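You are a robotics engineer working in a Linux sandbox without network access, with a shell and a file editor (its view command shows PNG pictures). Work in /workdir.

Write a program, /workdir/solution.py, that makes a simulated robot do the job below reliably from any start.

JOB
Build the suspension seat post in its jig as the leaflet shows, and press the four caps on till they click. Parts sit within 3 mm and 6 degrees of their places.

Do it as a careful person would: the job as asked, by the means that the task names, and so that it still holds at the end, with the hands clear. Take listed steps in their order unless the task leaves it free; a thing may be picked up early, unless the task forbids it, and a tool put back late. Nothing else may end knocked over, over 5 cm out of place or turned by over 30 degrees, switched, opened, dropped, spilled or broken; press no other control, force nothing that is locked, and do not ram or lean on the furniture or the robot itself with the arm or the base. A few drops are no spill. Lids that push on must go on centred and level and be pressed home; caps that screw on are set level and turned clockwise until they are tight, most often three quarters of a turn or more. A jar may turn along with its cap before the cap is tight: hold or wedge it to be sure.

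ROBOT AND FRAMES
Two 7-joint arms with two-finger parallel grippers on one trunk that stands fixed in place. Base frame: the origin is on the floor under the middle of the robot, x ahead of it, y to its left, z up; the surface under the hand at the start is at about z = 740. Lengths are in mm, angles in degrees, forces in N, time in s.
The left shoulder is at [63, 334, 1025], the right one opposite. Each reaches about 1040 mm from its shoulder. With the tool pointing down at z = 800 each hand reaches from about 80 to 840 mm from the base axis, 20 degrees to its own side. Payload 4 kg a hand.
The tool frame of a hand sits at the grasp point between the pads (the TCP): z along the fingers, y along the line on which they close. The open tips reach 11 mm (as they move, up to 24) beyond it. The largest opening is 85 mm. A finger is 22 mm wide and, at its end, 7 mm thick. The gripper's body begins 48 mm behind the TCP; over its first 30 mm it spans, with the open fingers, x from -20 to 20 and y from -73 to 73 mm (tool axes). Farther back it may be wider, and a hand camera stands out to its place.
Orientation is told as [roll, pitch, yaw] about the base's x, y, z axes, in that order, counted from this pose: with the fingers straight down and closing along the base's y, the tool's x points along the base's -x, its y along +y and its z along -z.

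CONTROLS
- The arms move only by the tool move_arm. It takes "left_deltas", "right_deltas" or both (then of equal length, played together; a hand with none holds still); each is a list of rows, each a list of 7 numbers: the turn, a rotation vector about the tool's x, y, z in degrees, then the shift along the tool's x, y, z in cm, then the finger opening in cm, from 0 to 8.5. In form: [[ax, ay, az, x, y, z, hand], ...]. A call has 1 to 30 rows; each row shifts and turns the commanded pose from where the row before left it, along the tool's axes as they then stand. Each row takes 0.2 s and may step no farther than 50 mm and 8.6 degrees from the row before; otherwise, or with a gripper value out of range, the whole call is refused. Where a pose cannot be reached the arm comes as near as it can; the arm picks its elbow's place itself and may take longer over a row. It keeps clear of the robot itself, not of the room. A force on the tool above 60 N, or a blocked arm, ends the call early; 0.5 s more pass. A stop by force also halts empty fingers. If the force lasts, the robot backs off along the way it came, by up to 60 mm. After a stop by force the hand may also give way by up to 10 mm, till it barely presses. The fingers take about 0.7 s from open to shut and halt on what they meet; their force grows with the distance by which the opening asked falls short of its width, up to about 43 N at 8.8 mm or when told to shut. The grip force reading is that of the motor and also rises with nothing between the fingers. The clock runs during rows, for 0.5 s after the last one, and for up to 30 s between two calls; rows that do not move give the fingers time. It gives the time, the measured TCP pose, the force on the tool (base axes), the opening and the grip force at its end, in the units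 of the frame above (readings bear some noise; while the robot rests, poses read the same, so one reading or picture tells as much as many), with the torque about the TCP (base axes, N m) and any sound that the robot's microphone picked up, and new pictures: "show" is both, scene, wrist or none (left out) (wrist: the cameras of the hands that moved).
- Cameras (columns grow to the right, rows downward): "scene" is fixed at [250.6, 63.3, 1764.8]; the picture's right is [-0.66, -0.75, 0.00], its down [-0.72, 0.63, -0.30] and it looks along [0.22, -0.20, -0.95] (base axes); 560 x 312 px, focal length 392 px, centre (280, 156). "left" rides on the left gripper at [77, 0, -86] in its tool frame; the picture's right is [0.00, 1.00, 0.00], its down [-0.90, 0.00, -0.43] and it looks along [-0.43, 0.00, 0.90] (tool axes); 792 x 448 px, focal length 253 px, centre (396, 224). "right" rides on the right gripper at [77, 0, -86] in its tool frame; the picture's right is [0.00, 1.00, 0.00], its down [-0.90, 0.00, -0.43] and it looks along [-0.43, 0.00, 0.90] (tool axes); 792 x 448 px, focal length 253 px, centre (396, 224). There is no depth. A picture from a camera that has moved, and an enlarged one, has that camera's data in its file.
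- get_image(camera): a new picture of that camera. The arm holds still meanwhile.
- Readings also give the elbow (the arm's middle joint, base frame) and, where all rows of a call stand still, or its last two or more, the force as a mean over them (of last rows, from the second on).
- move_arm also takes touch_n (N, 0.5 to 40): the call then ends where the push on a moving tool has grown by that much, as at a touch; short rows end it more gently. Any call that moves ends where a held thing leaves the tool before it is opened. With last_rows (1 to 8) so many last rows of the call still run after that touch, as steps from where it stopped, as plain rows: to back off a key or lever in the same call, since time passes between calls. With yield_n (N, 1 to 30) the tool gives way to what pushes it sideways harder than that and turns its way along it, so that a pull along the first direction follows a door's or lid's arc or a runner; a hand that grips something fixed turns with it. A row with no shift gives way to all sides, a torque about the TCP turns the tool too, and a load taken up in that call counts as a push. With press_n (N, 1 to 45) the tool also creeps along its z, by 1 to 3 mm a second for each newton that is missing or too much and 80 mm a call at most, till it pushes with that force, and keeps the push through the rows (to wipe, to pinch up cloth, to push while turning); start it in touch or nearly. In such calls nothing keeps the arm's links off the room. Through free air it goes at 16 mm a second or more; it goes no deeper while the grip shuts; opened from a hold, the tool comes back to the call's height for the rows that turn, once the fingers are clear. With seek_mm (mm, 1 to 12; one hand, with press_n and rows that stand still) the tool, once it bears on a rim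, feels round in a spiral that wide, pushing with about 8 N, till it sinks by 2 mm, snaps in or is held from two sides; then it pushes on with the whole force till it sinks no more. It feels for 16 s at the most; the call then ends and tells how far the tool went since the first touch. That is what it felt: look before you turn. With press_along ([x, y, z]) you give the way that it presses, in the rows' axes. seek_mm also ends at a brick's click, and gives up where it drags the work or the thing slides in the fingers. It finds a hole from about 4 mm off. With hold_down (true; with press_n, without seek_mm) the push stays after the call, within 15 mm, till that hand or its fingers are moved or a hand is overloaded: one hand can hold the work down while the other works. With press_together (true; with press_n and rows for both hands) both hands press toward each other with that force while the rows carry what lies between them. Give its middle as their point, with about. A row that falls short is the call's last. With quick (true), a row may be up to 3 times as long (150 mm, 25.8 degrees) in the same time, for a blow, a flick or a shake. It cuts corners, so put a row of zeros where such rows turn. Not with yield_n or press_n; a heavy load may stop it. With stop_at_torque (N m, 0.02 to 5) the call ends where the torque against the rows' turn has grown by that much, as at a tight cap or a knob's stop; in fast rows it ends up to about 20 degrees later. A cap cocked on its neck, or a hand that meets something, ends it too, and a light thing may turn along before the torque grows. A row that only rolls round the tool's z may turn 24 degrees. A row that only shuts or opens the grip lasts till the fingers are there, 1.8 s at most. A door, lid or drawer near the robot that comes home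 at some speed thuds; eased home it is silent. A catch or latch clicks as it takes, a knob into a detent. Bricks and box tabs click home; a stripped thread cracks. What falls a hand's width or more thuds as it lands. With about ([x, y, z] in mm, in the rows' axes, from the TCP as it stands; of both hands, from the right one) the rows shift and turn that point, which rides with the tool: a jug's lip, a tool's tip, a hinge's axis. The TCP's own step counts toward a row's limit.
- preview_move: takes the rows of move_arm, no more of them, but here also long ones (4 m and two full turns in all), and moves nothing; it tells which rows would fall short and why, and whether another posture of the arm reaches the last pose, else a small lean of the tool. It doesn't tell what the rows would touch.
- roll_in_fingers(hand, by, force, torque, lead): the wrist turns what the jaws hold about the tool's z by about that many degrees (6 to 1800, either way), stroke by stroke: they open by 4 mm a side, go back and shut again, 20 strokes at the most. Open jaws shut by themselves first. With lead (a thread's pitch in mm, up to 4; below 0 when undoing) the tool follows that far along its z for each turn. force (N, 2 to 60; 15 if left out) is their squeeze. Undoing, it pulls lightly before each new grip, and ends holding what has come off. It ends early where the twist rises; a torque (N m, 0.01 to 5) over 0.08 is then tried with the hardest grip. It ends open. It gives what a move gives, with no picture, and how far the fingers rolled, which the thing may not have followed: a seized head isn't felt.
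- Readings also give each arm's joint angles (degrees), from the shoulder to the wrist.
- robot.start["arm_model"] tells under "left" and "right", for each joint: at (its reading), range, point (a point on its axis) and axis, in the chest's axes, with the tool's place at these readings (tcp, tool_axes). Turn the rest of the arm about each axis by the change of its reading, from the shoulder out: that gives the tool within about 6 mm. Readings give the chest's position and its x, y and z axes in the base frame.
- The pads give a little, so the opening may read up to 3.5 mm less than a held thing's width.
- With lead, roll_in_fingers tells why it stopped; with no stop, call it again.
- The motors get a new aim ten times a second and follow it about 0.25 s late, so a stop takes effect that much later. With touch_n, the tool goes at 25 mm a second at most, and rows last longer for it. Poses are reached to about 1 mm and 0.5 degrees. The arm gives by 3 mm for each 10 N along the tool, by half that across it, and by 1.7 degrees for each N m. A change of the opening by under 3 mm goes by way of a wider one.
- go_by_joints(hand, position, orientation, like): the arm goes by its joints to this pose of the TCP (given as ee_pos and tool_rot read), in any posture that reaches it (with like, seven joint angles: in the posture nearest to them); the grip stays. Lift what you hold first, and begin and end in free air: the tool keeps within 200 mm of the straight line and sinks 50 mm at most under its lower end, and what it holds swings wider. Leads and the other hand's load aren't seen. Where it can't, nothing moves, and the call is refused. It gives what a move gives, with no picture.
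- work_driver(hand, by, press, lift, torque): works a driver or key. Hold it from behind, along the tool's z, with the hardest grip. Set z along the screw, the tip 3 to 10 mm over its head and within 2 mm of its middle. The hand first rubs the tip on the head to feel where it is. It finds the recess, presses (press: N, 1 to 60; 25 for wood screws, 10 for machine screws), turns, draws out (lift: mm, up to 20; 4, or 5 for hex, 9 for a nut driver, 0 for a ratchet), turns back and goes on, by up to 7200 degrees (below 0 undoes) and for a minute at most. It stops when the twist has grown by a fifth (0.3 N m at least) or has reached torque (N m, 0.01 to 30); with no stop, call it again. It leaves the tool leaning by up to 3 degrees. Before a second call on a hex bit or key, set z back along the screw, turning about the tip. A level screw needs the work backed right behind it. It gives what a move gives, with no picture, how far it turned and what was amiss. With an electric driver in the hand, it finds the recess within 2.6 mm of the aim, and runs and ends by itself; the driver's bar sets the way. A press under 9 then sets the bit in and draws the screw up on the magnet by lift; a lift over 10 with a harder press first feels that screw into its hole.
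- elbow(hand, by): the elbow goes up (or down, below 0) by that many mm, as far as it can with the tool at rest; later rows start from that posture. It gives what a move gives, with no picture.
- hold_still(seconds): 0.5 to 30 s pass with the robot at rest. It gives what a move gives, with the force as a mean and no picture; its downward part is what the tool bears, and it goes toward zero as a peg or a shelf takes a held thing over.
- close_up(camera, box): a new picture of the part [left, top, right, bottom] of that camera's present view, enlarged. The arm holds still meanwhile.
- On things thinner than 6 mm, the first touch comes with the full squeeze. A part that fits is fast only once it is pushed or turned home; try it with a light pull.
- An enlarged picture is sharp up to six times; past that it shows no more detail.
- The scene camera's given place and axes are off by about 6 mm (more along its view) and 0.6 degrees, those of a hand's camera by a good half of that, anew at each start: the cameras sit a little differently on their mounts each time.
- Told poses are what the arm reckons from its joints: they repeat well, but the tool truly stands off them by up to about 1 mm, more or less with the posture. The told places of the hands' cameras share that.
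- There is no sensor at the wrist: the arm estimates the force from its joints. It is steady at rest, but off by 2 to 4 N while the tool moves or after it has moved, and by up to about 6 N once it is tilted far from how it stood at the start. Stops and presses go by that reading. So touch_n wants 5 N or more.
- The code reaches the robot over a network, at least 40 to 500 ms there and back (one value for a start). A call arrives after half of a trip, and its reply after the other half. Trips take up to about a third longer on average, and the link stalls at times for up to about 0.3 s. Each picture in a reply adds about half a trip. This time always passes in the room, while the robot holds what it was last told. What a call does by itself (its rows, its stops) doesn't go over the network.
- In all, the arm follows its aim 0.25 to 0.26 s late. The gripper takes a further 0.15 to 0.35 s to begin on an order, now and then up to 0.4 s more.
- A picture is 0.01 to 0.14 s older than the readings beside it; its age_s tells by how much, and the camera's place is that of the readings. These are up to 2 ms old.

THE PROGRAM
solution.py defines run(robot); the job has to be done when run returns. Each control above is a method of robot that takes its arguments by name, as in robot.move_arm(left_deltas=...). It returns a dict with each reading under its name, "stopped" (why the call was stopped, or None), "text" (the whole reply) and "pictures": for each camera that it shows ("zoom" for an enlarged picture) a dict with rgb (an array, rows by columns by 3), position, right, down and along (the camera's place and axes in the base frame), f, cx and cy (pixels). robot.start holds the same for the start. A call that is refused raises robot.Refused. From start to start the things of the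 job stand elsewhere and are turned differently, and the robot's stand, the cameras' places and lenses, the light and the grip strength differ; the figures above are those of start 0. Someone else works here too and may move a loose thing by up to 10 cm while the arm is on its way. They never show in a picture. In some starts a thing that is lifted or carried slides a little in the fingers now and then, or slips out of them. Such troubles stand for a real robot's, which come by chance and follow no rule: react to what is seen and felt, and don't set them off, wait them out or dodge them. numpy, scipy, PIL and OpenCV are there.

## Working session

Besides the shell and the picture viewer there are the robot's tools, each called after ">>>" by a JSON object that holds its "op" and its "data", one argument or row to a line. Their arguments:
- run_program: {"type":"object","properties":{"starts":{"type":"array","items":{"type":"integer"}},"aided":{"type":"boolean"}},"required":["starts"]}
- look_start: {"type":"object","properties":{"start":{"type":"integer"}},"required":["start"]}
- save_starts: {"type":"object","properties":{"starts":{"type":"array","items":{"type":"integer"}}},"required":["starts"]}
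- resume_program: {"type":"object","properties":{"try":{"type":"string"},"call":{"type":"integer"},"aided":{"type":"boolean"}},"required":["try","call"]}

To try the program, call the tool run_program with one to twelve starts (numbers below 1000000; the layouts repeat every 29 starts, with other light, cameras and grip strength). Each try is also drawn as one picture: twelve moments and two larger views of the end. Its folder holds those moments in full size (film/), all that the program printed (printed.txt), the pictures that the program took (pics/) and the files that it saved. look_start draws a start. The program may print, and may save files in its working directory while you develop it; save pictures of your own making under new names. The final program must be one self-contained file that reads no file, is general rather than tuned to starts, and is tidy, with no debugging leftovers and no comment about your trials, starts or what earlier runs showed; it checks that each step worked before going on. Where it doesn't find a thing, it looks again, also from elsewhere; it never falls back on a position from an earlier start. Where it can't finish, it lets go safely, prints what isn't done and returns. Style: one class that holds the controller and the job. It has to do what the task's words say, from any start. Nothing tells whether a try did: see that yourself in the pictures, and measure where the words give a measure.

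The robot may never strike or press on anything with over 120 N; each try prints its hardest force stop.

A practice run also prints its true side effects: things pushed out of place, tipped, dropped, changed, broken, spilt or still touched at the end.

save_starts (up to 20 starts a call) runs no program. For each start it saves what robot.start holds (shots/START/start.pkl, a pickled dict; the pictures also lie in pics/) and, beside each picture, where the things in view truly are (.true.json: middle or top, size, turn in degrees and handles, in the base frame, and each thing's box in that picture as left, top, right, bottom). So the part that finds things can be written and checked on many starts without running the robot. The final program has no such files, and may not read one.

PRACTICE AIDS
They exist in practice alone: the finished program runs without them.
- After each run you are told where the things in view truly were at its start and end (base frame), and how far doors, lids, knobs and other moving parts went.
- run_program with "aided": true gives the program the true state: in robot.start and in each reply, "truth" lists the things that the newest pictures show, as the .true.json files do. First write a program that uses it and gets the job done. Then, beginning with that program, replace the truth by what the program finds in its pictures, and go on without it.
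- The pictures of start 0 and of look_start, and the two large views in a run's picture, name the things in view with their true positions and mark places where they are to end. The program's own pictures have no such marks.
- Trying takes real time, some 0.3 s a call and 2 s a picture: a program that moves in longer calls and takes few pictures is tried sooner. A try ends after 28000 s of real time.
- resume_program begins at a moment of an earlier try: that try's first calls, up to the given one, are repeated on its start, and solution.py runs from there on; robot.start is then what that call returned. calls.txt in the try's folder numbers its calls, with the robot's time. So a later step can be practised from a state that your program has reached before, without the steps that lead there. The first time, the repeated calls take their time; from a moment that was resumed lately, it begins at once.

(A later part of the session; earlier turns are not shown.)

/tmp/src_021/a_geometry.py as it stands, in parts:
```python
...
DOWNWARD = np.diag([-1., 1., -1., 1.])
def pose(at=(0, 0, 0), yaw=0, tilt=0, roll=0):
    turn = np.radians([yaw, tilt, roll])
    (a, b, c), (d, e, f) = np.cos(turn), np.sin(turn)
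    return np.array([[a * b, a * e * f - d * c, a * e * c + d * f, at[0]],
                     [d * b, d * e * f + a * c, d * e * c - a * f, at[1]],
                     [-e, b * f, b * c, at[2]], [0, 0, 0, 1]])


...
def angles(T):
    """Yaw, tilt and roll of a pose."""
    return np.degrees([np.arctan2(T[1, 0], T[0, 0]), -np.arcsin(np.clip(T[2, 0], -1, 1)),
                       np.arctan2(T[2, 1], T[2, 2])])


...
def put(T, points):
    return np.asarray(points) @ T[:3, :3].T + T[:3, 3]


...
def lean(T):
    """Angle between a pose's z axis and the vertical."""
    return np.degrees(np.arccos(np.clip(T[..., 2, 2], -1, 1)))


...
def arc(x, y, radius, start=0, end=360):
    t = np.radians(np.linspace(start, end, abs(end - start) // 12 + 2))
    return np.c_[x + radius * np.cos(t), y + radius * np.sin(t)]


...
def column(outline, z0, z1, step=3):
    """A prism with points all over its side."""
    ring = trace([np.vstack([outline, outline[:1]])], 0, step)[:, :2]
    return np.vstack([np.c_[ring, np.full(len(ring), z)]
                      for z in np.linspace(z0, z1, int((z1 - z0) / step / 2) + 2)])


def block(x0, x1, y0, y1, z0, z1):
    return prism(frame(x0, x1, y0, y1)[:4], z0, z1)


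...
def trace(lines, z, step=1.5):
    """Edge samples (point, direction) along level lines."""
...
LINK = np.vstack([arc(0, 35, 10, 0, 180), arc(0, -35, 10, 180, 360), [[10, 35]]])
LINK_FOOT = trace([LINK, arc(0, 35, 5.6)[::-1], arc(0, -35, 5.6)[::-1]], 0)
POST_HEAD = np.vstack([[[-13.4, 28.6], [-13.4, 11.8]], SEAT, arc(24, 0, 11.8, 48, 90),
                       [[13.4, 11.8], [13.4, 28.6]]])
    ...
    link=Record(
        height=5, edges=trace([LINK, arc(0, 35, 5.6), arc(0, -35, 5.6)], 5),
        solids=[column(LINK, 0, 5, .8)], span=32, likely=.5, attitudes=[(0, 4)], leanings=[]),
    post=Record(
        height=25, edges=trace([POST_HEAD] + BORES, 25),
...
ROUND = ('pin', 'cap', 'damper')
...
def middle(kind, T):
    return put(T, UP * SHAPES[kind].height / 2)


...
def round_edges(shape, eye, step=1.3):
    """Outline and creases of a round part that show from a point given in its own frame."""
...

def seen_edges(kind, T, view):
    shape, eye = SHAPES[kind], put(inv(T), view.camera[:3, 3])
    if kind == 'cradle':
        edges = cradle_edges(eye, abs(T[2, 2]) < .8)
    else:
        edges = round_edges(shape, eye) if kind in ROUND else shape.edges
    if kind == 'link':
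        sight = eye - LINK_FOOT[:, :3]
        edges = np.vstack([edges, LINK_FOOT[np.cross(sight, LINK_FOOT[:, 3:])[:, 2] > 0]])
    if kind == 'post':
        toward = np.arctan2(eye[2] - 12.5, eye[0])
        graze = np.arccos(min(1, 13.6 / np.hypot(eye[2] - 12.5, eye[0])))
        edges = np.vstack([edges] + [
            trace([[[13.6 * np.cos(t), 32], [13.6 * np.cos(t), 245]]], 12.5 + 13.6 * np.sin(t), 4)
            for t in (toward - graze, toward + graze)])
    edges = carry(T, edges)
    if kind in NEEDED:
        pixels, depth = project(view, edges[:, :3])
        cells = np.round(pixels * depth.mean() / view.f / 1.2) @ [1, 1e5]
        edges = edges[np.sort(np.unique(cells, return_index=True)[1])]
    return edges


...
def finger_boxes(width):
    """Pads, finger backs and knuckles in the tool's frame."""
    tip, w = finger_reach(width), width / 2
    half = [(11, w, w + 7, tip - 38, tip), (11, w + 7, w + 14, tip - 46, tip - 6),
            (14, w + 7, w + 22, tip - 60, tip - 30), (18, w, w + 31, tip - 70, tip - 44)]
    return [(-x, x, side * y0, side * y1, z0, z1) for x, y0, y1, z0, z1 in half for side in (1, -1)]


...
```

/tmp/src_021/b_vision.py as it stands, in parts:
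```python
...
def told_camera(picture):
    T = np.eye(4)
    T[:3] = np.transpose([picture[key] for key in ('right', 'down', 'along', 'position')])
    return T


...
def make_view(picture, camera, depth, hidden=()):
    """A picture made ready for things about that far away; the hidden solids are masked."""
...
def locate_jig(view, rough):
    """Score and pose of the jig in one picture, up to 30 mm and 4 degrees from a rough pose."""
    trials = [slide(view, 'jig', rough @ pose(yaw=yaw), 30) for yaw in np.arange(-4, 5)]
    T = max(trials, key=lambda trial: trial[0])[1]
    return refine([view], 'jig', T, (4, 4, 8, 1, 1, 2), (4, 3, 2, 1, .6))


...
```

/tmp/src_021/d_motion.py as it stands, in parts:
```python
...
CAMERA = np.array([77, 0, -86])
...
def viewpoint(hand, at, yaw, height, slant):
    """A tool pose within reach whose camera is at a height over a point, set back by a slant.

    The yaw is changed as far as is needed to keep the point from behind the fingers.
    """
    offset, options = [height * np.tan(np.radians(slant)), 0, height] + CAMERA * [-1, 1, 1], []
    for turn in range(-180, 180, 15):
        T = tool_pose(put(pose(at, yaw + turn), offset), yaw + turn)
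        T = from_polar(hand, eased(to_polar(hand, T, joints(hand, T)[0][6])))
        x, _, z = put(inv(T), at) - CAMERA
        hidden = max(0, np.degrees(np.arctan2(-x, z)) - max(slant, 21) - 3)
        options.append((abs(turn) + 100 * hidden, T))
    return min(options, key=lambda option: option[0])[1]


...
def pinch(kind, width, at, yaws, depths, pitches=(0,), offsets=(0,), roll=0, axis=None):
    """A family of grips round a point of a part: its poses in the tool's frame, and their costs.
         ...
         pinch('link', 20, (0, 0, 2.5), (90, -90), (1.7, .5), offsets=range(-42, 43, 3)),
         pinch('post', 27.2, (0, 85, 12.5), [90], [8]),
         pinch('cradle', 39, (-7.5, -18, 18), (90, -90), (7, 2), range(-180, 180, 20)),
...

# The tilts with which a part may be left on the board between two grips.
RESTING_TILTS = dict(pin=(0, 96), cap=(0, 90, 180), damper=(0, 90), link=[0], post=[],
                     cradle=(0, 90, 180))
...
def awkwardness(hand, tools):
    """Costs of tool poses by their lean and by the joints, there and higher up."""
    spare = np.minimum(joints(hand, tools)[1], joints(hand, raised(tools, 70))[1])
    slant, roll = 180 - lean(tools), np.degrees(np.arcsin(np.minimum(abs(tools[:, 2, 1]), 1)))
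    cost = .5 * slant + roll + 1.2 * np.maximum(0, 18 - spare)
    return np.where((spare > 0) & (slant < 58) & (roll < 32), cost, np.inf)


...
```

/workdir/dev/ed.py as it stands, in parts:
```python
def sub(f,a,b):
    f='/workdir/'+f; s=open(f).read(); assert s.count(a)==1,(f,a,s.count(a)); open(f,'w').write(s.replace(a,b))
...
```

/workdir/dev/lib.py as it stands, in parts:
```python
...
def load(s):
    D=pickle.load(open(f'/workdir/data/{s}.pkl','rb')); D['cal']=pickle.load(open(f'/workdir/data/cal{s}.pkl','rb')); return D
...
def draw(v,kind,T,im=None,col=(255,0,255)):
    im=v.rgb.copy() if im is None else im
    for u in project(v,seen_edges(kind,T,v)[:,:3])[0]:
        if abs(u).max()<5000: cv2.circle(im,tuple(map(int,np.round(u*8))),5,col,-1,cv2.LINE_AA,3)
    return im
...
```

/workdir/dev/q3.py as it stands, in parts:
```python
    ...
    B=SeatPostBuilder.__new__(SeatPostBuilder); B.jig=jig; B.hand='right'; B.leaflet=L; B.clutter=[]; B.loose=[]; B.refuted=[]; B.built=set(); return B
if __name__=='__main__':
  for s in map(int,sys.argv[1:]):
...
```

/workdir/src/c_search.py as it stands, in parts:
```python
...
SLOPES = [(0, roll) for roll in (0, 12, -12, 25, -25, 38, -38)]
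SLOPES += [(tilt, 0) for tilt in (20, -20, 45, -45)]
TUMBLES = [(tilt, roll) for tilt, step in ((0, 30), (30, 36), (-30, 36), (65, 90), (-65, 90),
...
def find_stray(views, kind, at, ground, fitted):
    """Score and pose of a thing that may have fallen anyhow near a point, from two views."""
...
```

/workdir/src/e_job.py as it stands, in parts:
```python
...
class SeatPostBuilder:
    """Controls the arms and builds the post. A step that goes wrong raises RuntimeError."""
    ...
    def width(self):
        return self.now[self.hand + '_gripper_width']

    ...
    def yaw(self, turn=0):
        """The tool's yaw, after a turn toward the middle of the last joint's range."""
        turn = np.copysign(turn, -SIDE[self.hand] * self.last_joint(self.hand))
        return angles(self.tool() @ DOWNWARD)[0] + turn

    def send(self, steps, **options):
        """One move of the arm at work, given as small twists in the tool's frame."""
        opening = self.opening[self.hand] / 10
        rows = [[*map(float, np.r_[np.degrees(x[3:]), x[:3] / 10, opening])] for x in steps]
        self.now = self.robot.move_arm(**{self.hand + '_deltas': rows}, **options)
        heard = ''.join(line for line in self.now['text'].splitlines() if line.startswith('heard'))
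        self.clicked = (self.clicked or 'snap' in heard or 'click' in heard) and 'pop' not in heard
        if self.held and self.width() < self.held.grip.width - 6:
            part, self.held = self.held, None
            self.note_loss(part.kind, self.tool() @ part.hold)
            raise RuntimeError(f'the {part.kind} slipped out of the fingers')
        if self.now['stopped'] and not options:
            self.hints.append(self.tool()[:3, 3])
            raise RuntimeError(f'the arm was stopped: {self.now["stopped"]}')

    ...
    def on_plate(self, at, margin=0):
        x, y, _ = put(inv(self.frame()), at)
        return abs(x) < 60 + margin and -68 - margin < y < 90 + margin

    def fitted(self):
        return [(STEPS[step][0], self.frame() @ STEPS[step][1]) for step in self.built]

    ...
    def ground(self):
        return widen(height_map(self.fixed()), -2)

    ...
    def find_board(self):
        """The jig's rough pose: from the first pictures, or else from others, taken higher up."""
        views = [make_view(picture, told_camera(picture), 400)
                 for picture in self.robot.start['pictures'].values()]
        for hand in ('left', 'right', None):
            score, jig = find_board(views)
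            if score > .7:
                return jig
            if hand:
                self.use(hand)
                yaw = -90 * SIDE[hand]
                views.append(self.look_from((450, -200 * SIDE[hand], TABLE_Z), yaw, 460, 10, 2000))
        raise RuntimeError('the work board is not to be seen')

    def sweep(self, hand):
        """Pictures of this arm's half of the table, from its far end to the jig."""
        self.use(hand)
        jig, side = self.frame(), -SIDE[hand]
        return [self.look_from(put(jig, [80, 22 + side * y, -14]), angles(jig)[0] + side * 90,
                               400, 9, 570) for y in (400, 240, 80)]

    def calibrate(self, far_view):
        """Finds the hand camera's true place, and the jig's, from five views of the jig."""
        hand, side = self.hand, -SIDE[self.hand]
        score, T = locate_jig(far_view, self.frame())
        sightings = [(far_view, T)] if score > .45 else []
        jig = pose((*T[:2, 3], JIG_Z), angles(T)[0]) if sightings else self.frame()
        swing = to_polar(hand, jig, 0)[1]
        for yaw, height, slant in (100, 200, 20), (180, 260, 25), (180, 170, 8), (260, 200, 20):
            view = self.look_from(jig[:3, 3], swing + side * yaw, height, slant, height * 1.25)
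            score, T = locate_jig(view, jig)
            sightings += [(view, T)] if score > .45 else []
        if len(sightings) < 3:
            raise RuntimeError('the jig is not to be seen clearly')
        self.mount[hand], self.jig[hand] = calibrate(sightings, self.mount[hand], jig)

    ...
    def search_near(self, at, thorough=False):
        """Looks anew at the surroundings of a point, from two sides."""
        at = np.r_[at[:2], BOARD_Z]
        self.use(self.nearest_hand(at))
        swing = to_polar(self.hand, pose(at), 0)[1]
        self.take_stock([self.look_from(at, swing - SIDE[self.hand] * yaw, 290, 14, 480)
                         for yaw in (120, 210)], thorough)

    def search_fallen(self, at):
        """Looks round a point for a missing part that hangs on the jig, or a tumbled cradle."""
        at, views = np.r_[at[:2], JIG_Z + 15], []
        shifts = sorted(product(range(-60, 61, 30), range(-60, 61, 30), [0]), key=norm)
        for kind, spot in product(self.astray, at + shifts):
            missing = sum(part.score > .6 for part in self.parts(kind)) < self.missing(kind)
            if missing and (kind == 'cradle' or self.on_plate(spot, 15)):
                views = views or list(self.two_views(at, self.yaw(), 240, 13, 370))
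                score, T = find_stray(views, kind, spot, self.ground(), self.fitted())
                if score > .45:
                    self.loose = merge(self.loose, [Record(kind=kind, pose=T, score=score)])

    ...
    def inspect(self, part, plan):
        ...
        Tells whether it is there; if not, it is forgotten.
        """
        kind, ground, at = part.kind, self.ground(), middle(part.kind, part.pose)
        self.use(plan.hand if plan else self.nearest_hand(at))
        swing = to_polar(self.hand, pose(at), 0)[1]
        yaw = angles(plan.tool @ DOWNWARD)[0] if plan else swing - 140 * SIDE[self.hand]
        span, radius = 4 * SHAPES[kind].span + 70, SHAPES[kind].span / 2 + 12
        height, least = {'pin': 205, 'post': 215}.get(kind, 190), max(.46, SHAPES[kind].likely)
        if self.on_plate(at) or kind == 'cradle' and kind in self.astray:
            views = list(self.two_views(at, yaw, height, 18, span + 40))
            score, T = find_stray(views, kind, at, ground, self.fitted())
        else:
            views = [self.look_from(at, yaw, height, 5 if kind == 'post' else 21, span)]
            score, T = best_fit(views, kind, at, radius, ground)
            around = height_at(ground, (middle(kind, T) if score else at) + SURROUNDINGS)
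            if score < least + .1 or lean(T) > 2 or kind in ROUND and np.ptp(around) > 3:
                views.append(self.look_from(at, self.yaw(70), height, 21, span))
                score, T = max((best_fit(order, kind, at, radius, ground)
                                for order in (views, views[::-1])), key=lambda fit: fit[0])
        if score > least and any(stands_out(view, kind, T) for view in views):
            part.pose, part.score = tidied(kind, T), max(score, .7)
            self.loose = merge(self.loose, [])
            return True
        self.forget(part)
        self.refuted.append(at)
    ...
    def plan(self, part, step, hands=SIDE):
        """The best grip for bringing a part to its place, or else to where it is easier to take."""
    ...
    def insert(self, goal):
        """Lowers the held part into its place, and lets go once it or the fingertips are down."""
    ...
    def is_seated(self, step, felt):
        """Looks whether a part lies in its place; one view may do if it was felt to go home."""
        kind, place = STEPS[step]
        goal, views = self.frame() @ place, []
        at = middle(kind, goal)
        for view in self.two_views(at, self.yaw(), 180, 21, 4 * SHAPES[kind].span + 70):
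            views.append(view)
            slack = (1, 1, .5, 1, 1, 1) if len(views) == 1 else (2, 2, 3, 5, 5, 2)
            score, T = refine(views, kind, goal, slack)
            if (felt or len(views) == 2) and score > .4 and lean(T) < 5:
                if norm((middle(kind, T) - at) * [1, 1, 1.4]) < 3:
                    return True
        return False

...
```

View /tmp/s.png

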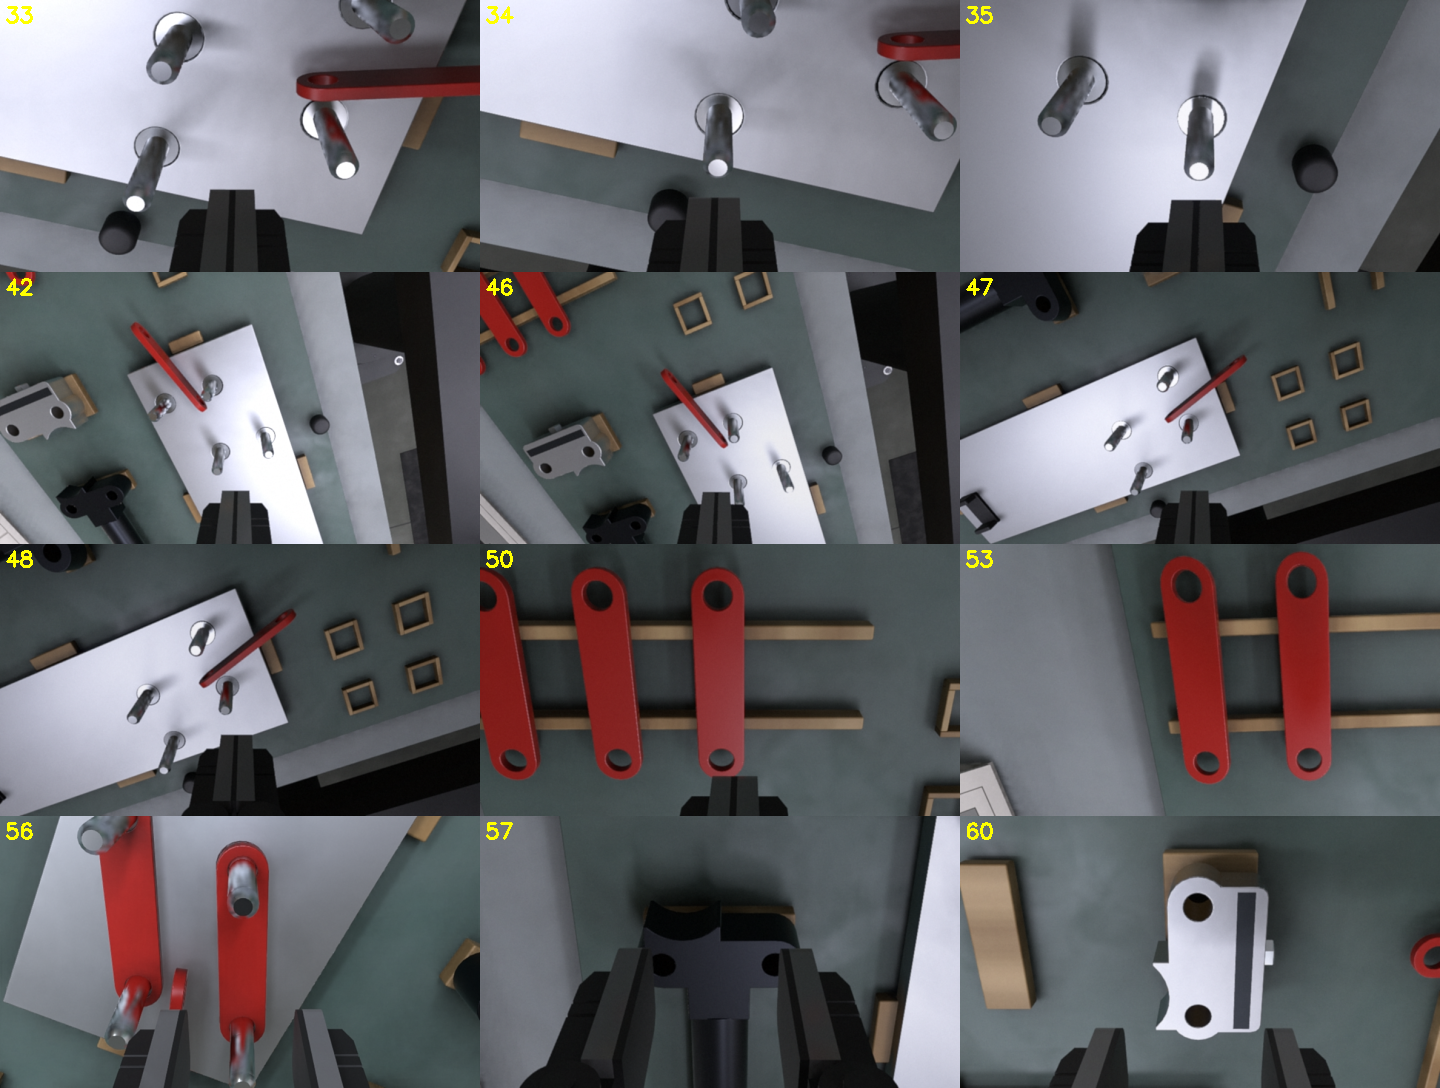

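```bash
cd /workdir && python - <<'EOF'
import sys; sys.path.insert(0,'dev')
from ed import *
a,c,d,e='src/a_geometry.py','src/c_search.py','src/d_motion.py','src/e_job.py'
# link seen from either face, or edge-on
sub(a,"""LINK_FOOT = trace([LINK, arc(0, 35, 5.6)[::-1], arc(0, -35, 5.6)[::-1]], 0)
""","""LINK_RIM, LINK_HOLES = trace([LINK], 0), trace([arc(0, y, 5.6)[::-1] for y in (-35, 35)], 0)
""")
sub(a,"""        height=5, edges=trace([LINK, arc(0, 35, 5.6), arc(0, -35, 5.6)], 5),
        solids=[column(LINK, 0, 5, .8)], span=32, likely=.5, attitudes=[(0, 4)], leanings=[]),
""","""        height=5, solids=[column(LINK, 0, 5, .8)],
        span=32, likely=.5, attitudes=[(0, 4)], leanings=[]),
""")
sub(a,"""def seen_edges(kind, T, view):
""",'''def link_edges(eye):
    """The edges of the link's near face, and those of its far face that show past it."""
    near = far = np.vstack([LINK_RIM, LINK_HOLES])
    if abs(eye[2]) < .6 * norm(eye[:2]):
        far = LINK_RIM
    far = far[np.cross(eye - far[:, :3], far[:, 3:])[:, 2] > 0]
    level = 5 * (eye[2] > 2.5)
    return np.vstack([near + [0, 0, level, 0, 0, 0], far + [0, 0, 5 - level, 0, 0, 0]])


def seen_edges(kind, T, view):
''')
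sub(a,"""    else:
        edges = round_edges(shape, eye) if kind in ROUND else shape.edges
    if kind == 'link':
        sight = eye - LINK_FOOT[:, :3]
        edges = np.vstack([edges, LINK_FOOT[np.cross(sight, LINK_FOOT[:, 3:])[:, 2] > 0]])
""","""    elif kind == 'link':
        edges = link_edges(eye)
    else:
        edges = round_edges(shape, eye) if kind in ROUND else shape.edges
""")
sub(c,"for tilt in (20, -20, 45, -45)]","for tilt in (20, -20, 45, -45, 68, -68, 90)]")
sub(d,"""         pinch('post',""","""         pinch('link', 5, (0, 0, 2.5), (0, 180), (1, -3), (90, -90), range(-42, 43, 3), roll=90),
         pinch('post',""")
sub(d,"""# The tilts with which a part may be left on the board between two grips.
""","""# The tilts with which a part may be left on the board between two grips; a link then falls flat.
""")
sub(d,"link=[0], post","link=(0, 62), post")
sub(d,"(roll < 32)","(roll < 46)")
sub(e,"self.width() < self.held.grip.width - 6:","self.width() < max(1, self.held.grip.width - 6):")
sub(e,'''"""Looks round a point for a missing part that hangs on the jig, or a tumbled cradle."""''','''"""Looks round a point for a missing part that hangs on the jig, or has tumbled."""''')
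sub(e,"(kind == 'cradle' or self.on_plate(spot, 15))","(kind in ('cradle', 'link') or self.on_plate(spot, 15))")
sub(e,"""        if self.on_plate(at) or kind == 'cradle' and kind in self.astray:
""","""        tumbled = kind == 'cradle' or kind == 'link' and 20 < lean(part.pose) < 160
        if self.on_plate(at) or tumbled and kind in self.astray:
""")
# true slants
sub(d,"[height * np.tan(np.radians(slant)), 0, height] + CAMERA * [-1, 1, 1], []","[-height * np.tan(np.radians(slant)), 0, height] + CAMERA, []")
sub(e,"yaw, 460, 10, 2000","yaw, 460, 9, 2000")
sub(e,"400, 9, 570","400, 13, 570")
sub(e,"(100, 200, 20), (180, 260, 25), (180, 170, 8), (260, 200, 20)","(100, 200, 22), (180, 260, 7), (180, 170, 37), (260, 200, 22)")
sub(e,"290, 14, 480","290, 16, 480")
sub(e,"240, 13, 370","240, 22, 370")
sub(e,"height, 18, span + 40","height, 24, span + 40")
sub(e,"5 if kind == 'post' else 21, span","32 if kind == 'post' else 22, span")
sub(e,"self.yaw(70), height, 21, span","self.yaw(70), height, 22, span")
sub(e,"self.yaw(), 180, 21,","self.yaw(), 180, 25,")
EOF
cat > dev/t4.py <<'EOF'
from lib import *
import json
def pv(run,n,J,width=0,depth=230):
    F=sorted(f for f in glob.glob(f'/workdir/runs/{run}/pics/*.png') if '/000_' not in f); f=F[n-1]
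    p=json.load(open(f[:-3]+'json')); p['rgb']=cv2.imread(f)[...,::-1].copy(); cam=told_camera(p)
    M=np.eye(4); M[:3,:3]=np.array([[0,1,0],[-.9,0,-.43],[-.43,0,.9]]).T; M[:3,3]=CAMERA
    tool=cam@inv(M); v=make_view(p,cam,depth,[put(tool,block(*b)) for b in finger_boxes(width)])
    s,T=locate_jig(v,J); v.camera=J@inv(T)@v.camera; return v
def builder(J,built,hand='left'):
    B=SeatPostBuilder.__new__(SeatPostBuilder); B.jig=dict(left=J,right=J); B.hand=hand; B.built=set(built); B.clutter=[]; B.loose=[]; B.leaflet=None; B.failed=[]; B.last_joint=lambda h:0; return B
if __name__=='__main__':
    J=pose((380.4,-22.2,766)); B=builder(J,range(4)); ims=[]
    for pair in ((44,45),(46,47),(48,49)):
        vs=[pv('021_start377038',n,J) for n in pair]; res=[]
        for spot in ((385,-80),(400,-80),(385,-50),(415,-110),(355,-20)):
            t=time.time(); s,T=find_stray(vs,'link',np.array([*spot,781.]),B.ground(),B.fitted()); res.append((s,T))
            print(pair,spot,'%.2f'%s,T is not None and (middle('link',T),angles(T),lean(T)),'%.1f s'%(time.time()-t))
        s,T=max(res,key=lambda r:r[0]); ims.append(np.hstack([draw(v,'link',T) for v in vs]))
    cv2.imwrite('/tmp/s.png',cv2.resize(np.vstack(ims)[...,::-1],None,fx=.8,fy=.8,interpolation=cv2.INTER_AREA))
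    p=Record(kind='link',pose=T,score=1); pl=B.plan(p,4)
    print(pl and (pl.hand,pl.grip.width,pl.cost,pl.rest,pl.opening,pl.hold[:3,3],angles(pl.tool@DOWNWARD),angles(pl.release@DOWNWARD),lean(pl.release@pl.hold),np.vstack(solids('link',pl.release@pl.hold))[:,2].min()))
EOF
cd dev && python t4.py
```

```text
(44, 45) (385, -80) 0.65 (array([397.81, -80.57, 775.97]), array([-128.6 ,   89.79, -145.58]), np.float64(90.17662670895648)) 1.4 s
(44, 45) (400, -80) 0.65 (array([397.81, -80.58, 775.98]), array([-131.92,   89.79, -148.9 ]), np.float64(90.18045036427752)) 1.9 s
(44, 45) (385, -50) 0.52 (array([395.32, -72.55, 776.11]), array([-131.  ,   89.81, -148.07]), np.float64(90.16444522480477)) 1.3 s
(44, 45) (415, -110) 0.52 (array([400.22, -88.5 , 776.07]), array([ -94.4 ,   89.57, -111.26]), np.float64(90.1568346167846)) 0.8 s
(44, 45) (355, -20) 0.04 (array([371.  , -22.91, 771.19]), array([-58.99,  82.37, -89.86]), np.float64(89.9809029753923)) 1.2 s
(46, 47) (385, -80) 0.66 (array([398.  , -81.26, 776.25]), array([-143.26,   89.42, -160.21]), np.float64(90.54874875586236)) 1.4 s
(46, 47) (400, -80) 0.66 (array([397.96, -81.17, 776.26]), array([-143.14,   89.37, -160.12]), np.float64(90.59523394639648)) 1.4 s
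(46, 47) (385, -50) 0.57 (array([395.43, -72.99, 776.5 ]), array([-115.8 ,   89.07, -132.79]), np.float64(90.63280632205269)) 1.2 s
(46, 47) (415, -110) 0.59 (array([399.46, -86.13, 776.19]), array([-167.61,   89.43,  175.5 ]), np.float64(90.56645185049936)) 0.8 s
(46, 47) (355, -20) 0.04 (array([374.08, -17.35, 784.35]), array([109.07,  76.49,  84.88]), np.float64(88.80588630425173)) 1.1 s
(48, 49) (385, -80) 0.64 (array([397.79, -81.02, 776.02]), array([-60.89,  89.86, -77.8 ]), np.float64(89.9710935117674)) 1.4 s
(48, 49) (400, -80) 0.64 (array([397.79, -81.  , 776.02]), array([-60.12,  89.87, -77.02]), np.float64(89.97054999033658)) 1.5 s
(48, 49) (385, -50) 0.53 (array([395.39, -73.3 , 776.15]), array([ -97.97,   89.77, -114.92]), np.float64(90.09606823237935)) 1.3 s
(48, 49) (415, -110) 0.53 (array([399.51, -86.83, 776.02]), array([ -99.84,   89.85, -116.74]), np.float64(90.06630332357301)) 0.8 s
(48, 49) (355, -20) 0.05 (array([371.41, -25.14, 771.95]), array([-47.2 ,  82.29, -78.29]), np.float64(88.43931470320327)) 1.2 s
('left', 5, np.float64(190.1993760553234), True, 13, array([-9. ,  2.5, 22.9]), array([106.9 ,   0.13,  -0.03]), array([120.,  -0., -28.]), np.float64(62.0), np.float64(752.0))
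```

View /tmp/s.png

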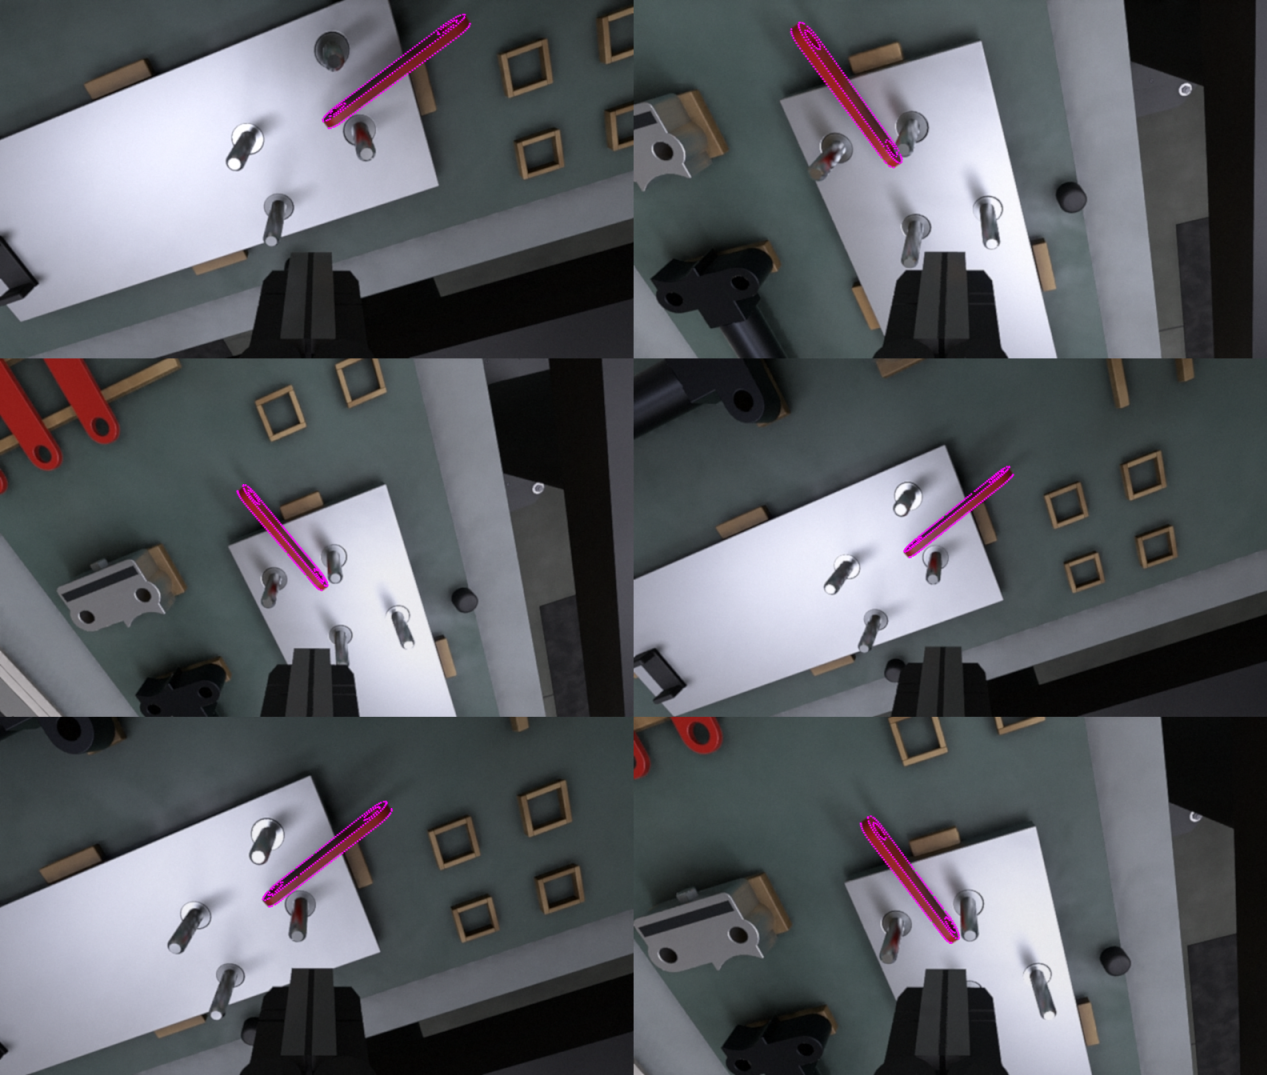

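```bash
cd /workdir && md5sum solution.py /tmp/solution_021.py && for f in a_geometry b_vision c_search d_motion e_job; do diff -u /tmp/src_021/$f.py src/$f.py; done; cat dev/mk.sh; ls
```

```text
48d1f02a6ff0f7d490d5d5afa126385a  solution.py
48d1f02a6ff0f7d490d5d5afa126385a  /tmp/solution_021.py
--- /tmp/src_021/a_geometry.py	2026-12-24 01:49:04.999246057 +0000
+++ src/a_geometry.py	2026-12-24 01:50:40.443956818 +0000
@@ -169,7 +169,7 @@
                   arc(24, 0, 11.8, -55, 48)])
 BORES = [arc(-24, 0, 5.65), arc(24, 0, 5.65)]
 LINK = np.vstack([arc(0, 35, 10, 0, 180), arc(0, -35, 10, 180, 360), [[10, 35]]])
-LINK_FOOT = trace([LINK, arc(0, 35, 5.6)[::-1], arc(0, -35, 5.6)[::-1]], 0)
+LINK_RIM, LINK_HOLES = trace([LINK], 0), trace([arc(0, y, 5.6)[::-1] for y in (-35, 35)], 0)
 POST_HEAD = np.vstack([[[-13.4, 28.6], [-13.4, 11.8]], SEAT, arc(24, 0, 11.8, 48, 90),
                        [[13.4, 11.8], [13.4, 28.6]]])
 CRADLE = np.vstack([arc(28.3, 23.3, 3.5, 0, 90), arc(-28.3, 23.3, 3.5, 90, 180),
@@ -200,8 +200,8 @@
         solids=[np.vstack([column(arc(0, 0, 16.5), 0, 24.5), column(arc(0, 0, 19), 2.6, 21.9, 2)])],
         span=22, likely=.33, attitudes=[(0, 360), (90, 15)], leanings=[(25, 24), (58, 24)]),
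     link=Record(
-        height=5, edges=trace([LINK, arc(0, 35, 5.6), arc(0, -35, 5.6)], 5),
-        solids=[column(LINK, 0, 5, .8)], span=32, likely=.5, attitudes=[(0, 4)], leanings=[]),
+        height=5, solids=[column(LINK, 0, 5, .8)],
+        span=32, likely=.5, attitudes=[(0, 4)], leanings=[]),
     post=Record(
         height=25, edges=trace([POST_HEAD] + BORES, 25),
         solids=[column(POST_HEAD, 0, 25, 2),
@@ -284,15 +284,24 @@
     return edges[~(within(SHAPES['cradle'].section, x, y) & (z > 0) & (z < 25)).any(1)]
 
 
+def link_edges(eye):
+    """The edges of the link's near face, and those of its far face that show past it."""
+    near = far = np.vstack([LINK_RIM, LINK_HOLES])
+    if abs(eye[2]) < .6 * norm(eye[:2]):
+        far = LINK_RIM
+    far = far[np.cross(eye - far[:, :3], far[:, 3:])[:, 2] > 0]
+    level = 5 * (eye[2] > 2.5)
+    return np.vstack([near + [0, 0, level, 0, 0, 0], far + [0, 0, 5 - level, 0, 0, 0]])
+
+
 def seen_edges(kind, T, view):
     shape, eye = SHAPES[kind], put(inv(T), view.camera[:3, 3])
     if kind == 'cradle':
         edges = cradle_edges(eye, abs(T[2, 2]) < .8)
+    elif kind == 'link':
+        edges = link_edges(eye)
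     else:
         edges = round_edges(shape, eye) if kind in ROUND else shape.edges
-    if kind == 'link':
-        sight = eye - LINK_FOOT[:, :3]
-        edges = np.vstack([edges, LINK_FOOT[np.cross(sight, LINK_FOOT[:, 3:])[:, 2] > 0]])
     if kind == 'post':
         toward = np.arctan2(eye[2] - 12.5, eye[0])
         graze = np.arccos(min(1, 13.6 / np.hypot(eye[2] - 12.5, eye[0])))
--- /tmp/src_021/c_search.py	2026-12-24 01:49:04.999000080 +0000
+++ src/c_search.py	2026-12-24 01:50:40.444235193 +0000
@@ -45,7 +45,7 @@
 SEARCH_ORDER = ['link'], ['damper'], ['post', 'cradle'], ['pin', 'cap']
 SURROUNDINGS = skin(-20, 20, -20, 20, 0, 0, 4)
 SLOPES = [(0, roll) for roll in (0, 12, -12, 25, -25, 38, -38)]
-SLOPES += [(tilt, 0) for tilt in (20, -20, 45, -45)]
+SLOPES += [(tilt, 0) for tilt in (20, -20, 45, -45, 68, -68, 90)]
 TUMBLES = [(tilt, roll) for tilt, step in ((0, 30), (30, 36), (-30, 36), (65, 90), (-65, 90),
                                            (90, 360), (-90, 360)) for roll in range(0, 360, step)]
 
--- /tmp/src_021/d_motion.py	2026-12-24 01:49:04.999116023 +0000
+++ src/d_motion.py	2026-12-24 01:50:40.445197668 +0000
@@ -54,7 +54,7 @@
 
     The yaw is changed as far as is needed to keep the point from behind the fingers.
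     """
-    offset, options = [height * np.tan(np.radians(slant)), 0, height] + CAMERA * [-1, 1, 1], []
+    offset, options = [-height * np.tan(np.radians(slant)), 0, height] + CAMERA, []
     for turn in range(-180, 180, 15):
         T = tool_pose(put(pose(at, yaw + turn), offset), yaw + turn)
         T = from_polar(hand, eased(to_polar(hand, T, joints(hand, T)[0][6])))
@@ -128,6 +128,7 @@
          pinch('damper', 38, (0, 0, 12.2), [0], (4, 0, -4), ANY_PITCH, OFFSETS, axis=(3, 22, 8)),
          pinch('link', 20, (0, 0, 2.5), (90, -90), (1.7, .5), offsets=OFFSETS),
          pinch('link', 20, (0, 0, 2.5), (90, -90), (1.7, .5), offsets=range(-42, 43, 3)),
+         pinch('link', 5, (0, 0, 2.5), (0, 180), (1, -3), (90, -90), range(-42, 43, 3), roll=90),
          pinch('post', 27.2, (0, 85, 12.5), [90], [8]),
          pinch('cradle', 39, (-7.5, -18, 18), (90, -90), (7, 2), range(-180, 180, 20)),
          pinch('cradle', 71.6, (0, 0, 12.5), (0, 180), (4, 0, -3), ANY_PITCH),
@@ -135,8 +136,8 @@
 GRIPS = {kind: [grip for grip in GRIPS if grip.kind == kind] for kind in NEEDED}
 OPEN_BY, RELEASE_BY = (13, 7), 8
 
-# The tilts with which a part may be left on the board between two grips.
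-RESTING_TILTS = dict(pin=(0, 96), cap=(0, 90, 180), damper=(0, 90), link=[0], post=[],
+# The tilts with which a part may be left on the board between two grips; a link then falls flat.
+RESTING_TILTS = dict(pin=(0, 96), cap=(0, 90, 180), damper=(0, 90), link=(0, 62), post=[],
                      cradle=(0, 90, 180))
 
 # The leaflet's steps: each part's place in the jig's frame.
@@ -184,7 +185,7 @@
     spare = np.minimum(joints(hand, tools)[1], joints(hand, raised(tools, 70))[1])
     slant, roll = 180 - lean(tools), np.degrees(np.arcsin(np.minimum(abs(tools[:, 2, 1]), 1)))
     cost = .5 * slant + roll + 1.2 * np.maximum(0, 18 - spare)
-    return np.where((spare > 0) & (slant < 58) & (roll < 32), cost, np.inf)
+    return np.where((spare > 0) & (slant < 58) & (roll < 46), cost, np.inf)
 
 
 def tightness(room, tool, width, opening):
--- /tmp/src_021/e_job.py	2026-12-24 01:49:04.999517757 +0000
+++ src/e_job.py	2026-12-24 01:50:40.446103875 +0000
@@ -48,7 +48,7 @@
         self.now = self.robot.move_arm(**{self.hand + '_deltas': rows}, **options)
         heard = ''.join(line for line in self.now['text'].splitlines() if line.startswith('heard'))
         self.clicked = (self.clicked or 'snap' in heard or 'click' in heard) and 'pop' not in heard
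-        if self.held and self.width() < self.held.grip.width - 6:
+        if self.held and self.width() < max(1, self.held.grip.width - 6):
             part, self.held = self.held, None
             self.note_loss(part.kind, self.tool() @ part.hold)
             raise RuntimeError(f'the {part.kind} slipped out of the fingers')
@@ -215,7 +215,7 @@
             if hand:
                 self.use(hand)
                 yaw = -90 * SIDE[hand]
-                views.append(self.look_from((450, -200 * SIDE[hand], TABLE_Z), yaw, 460, 10, 2000))
+                views.append(self.look_from((450, -200 * SIDE[hand], TABLE_Z), yaw, 460, 9, 2000))
         raise RuntimeError('the work board is not to be seen')
 
     def sweep(self, hand):
@@ -223,7 +223,7 @@
         self.use(hand)
         jig, side = self.frame(), -SIDE[hand]
         return [self.look_from(put(jig, [80, 22 + side * y, -14]), angles(jig)[0] + side * 90,
-                               400, 9, 570) for y in (400, 240, 80)]
+                               400, 13, 570) for y in (400, 240, 80)]
 
     def calibrate(self, far_view):
         """Finds the hand camera's true place, and the jig's, from five views of the jig."""
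@@ -232,7 +232,7 @@
         sightings = [(far_view, T)] if score > .45 else []
         jig = pose((*T[:2, 3], JIG_Z), angles(T)[0]) if sightings else self.frame()
         swing = to_polar(hand, jig, 0)[1]
-        for yaw, height, slant in (100, 200, 20), (180, 260, 25), (180, 170, 8), (260, 200, 20):
+        for yaw, height, slant in (100, 200, 22), (180, 260, 7), (180, 170, 37), (260, 200, 22):
             view = self.look_from(jig[:3, 3], swing + side * yaw, height, slant, height * 1.25)
             score, T = locate_jig(view, jig)
             sightings += [(view, T)] if score > .45 else []
@@ -281,17 +281,17 @@
         at = np.r_[at[:2], BOARD_Z]
         self.use(self.nearest_hand(at))
         swing = to_polar(self.hand, pose(at), 0)[1]
-        self.take_stock([self.look_from(at, swing - SIDE[self.hand] * yaw, 290, 14, 480)
+        self.take_stock([self.look_from(at, swing - SIDE[self.hand] * yaw, 290, 16, 480)
                          for yaw in (120, 210)], thorough)
 
     def search_fallen(self, at):
-        """Looks round a point for a missing part that hangs on the jig, or a tumbled cradle."""
+        """Looks round a point for a missing part that hangs on the jig, or has tumbled."""
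         at, views = np.r_[at[:2], JIG_Z + 15], []
         shifts = sorted(product(range(-60, 61, 30), range(-60, 61, 30), [0]), key=norm)
         for kind, spot in product(self.astray, at + shifts):
             missing = sum(part.score > .6 for part in self.parts(kind)) < self.missing(kind)
-            if missing and (kind == 'cradle' or self.on_plate(spot, 15)):
-                views = views or list(self.two_views(at, self.yaw(), 240, 13, 370))
+            if missing and (kind in ('cradle', 'link') or self.on_plate(spot, 15)):
+                views = views or list(self.two_views(at, self.yaw(), 240, 22, 370))
                 score, T = find_stray(views, kind, spot, self.ground(), self.fitted())
                 if score > .45:
                     self.loose = merge(self.loose, [Record(kind=kind, pose=T, score=score)])
@@ -313,15 +313,16 @@
         yaw = angles(plan.tool @ DOWNWARD)[0] if plan else swing - 140 * SIDE[self.hand]
         span, radius = 4 * SHAPES[kind].span + 70, SHAPES[kind].span / 2 + 12
         height, least = {'pin': 205, 'post': 215}.get(kind, 190), max(.46, SHAPES[kind].likely)
-        if self.on_plate(at) or kind == 'cradle' and kind in self.astray:
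-            views = list(self.two_views(at, yaw, height, 18, span + 40))
+        tumbled = kind == 'cradle' or kind == 'link' and 20 < lean(part.pose) < 160
+        if self.on_plate(at) or tumbled and kind in self.astray:
+            views = list(self.two_views(at, yaw, height, 24, span + 40))
             score, T = find_stray(views, kind, at, ground, self.fitted())
         else:
-            views = [self.look_from(at, yaw, height, 5 if kind == 'post' else 21, span)]
+            views = [self.look_from(at, yaw, height, 32 if kind == 'post' else 22, span)]
             score, T = best_fit(views, kind, at, radius, ground)
             around = height_at(ground, (middle(kind, T) if score else at) + SURROUNDINGS)
             if score < least + .1 or lean(T) > 2 or kind in ROUND and np.ptp(around) > 3:
-                views.append(self.look_from(at, self.yaw(70), height, 21, span))
+                views.append(self.look_from(at, self.yaw(70), height, 22, span))
                 score, T = max((best_fit(order, kind, at, radius, ground)
                                 for order in (views, views[::-1])), key=lambda fit: fit[0])
         if score > least and any(stands_out(view, kind, T) for view in views):
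@@ -495,7 +496,7 @@
         kind, place = STEPS[step]
         goal, views = self.frame() @ place, []
         at = middle(kind, goal)
-        for view in self.two_views(at, self.yaw(), 180, 21, 4 * SHAPES[kind].span + 70):
+        for view in self.two_views(at, self.yaw(), 180, 25, 4 * SHAPES[kind].span + 70):
             views.append(view)
             slack = (1, 1, .5, 1, 1, 1) if len(views) == 1 else (2, 2, 3, 5, 5, 2)
             score, T = refine(views, kind, goal, slack)
cd /workdir; if [ "$1" = clean ]; then cat src/[a-z]_*.py > solution.py; else cat src/[a-z]_*.py dev/debug.py | sed "s/^_DROP=0/_DROP=${1:-0}/" > solution.py; fi; python -m py_compile solution.py && wc -l solution.py
__pycache__
data
dev
pics
runs
shots
solution.py
src
start0
tab.py
```

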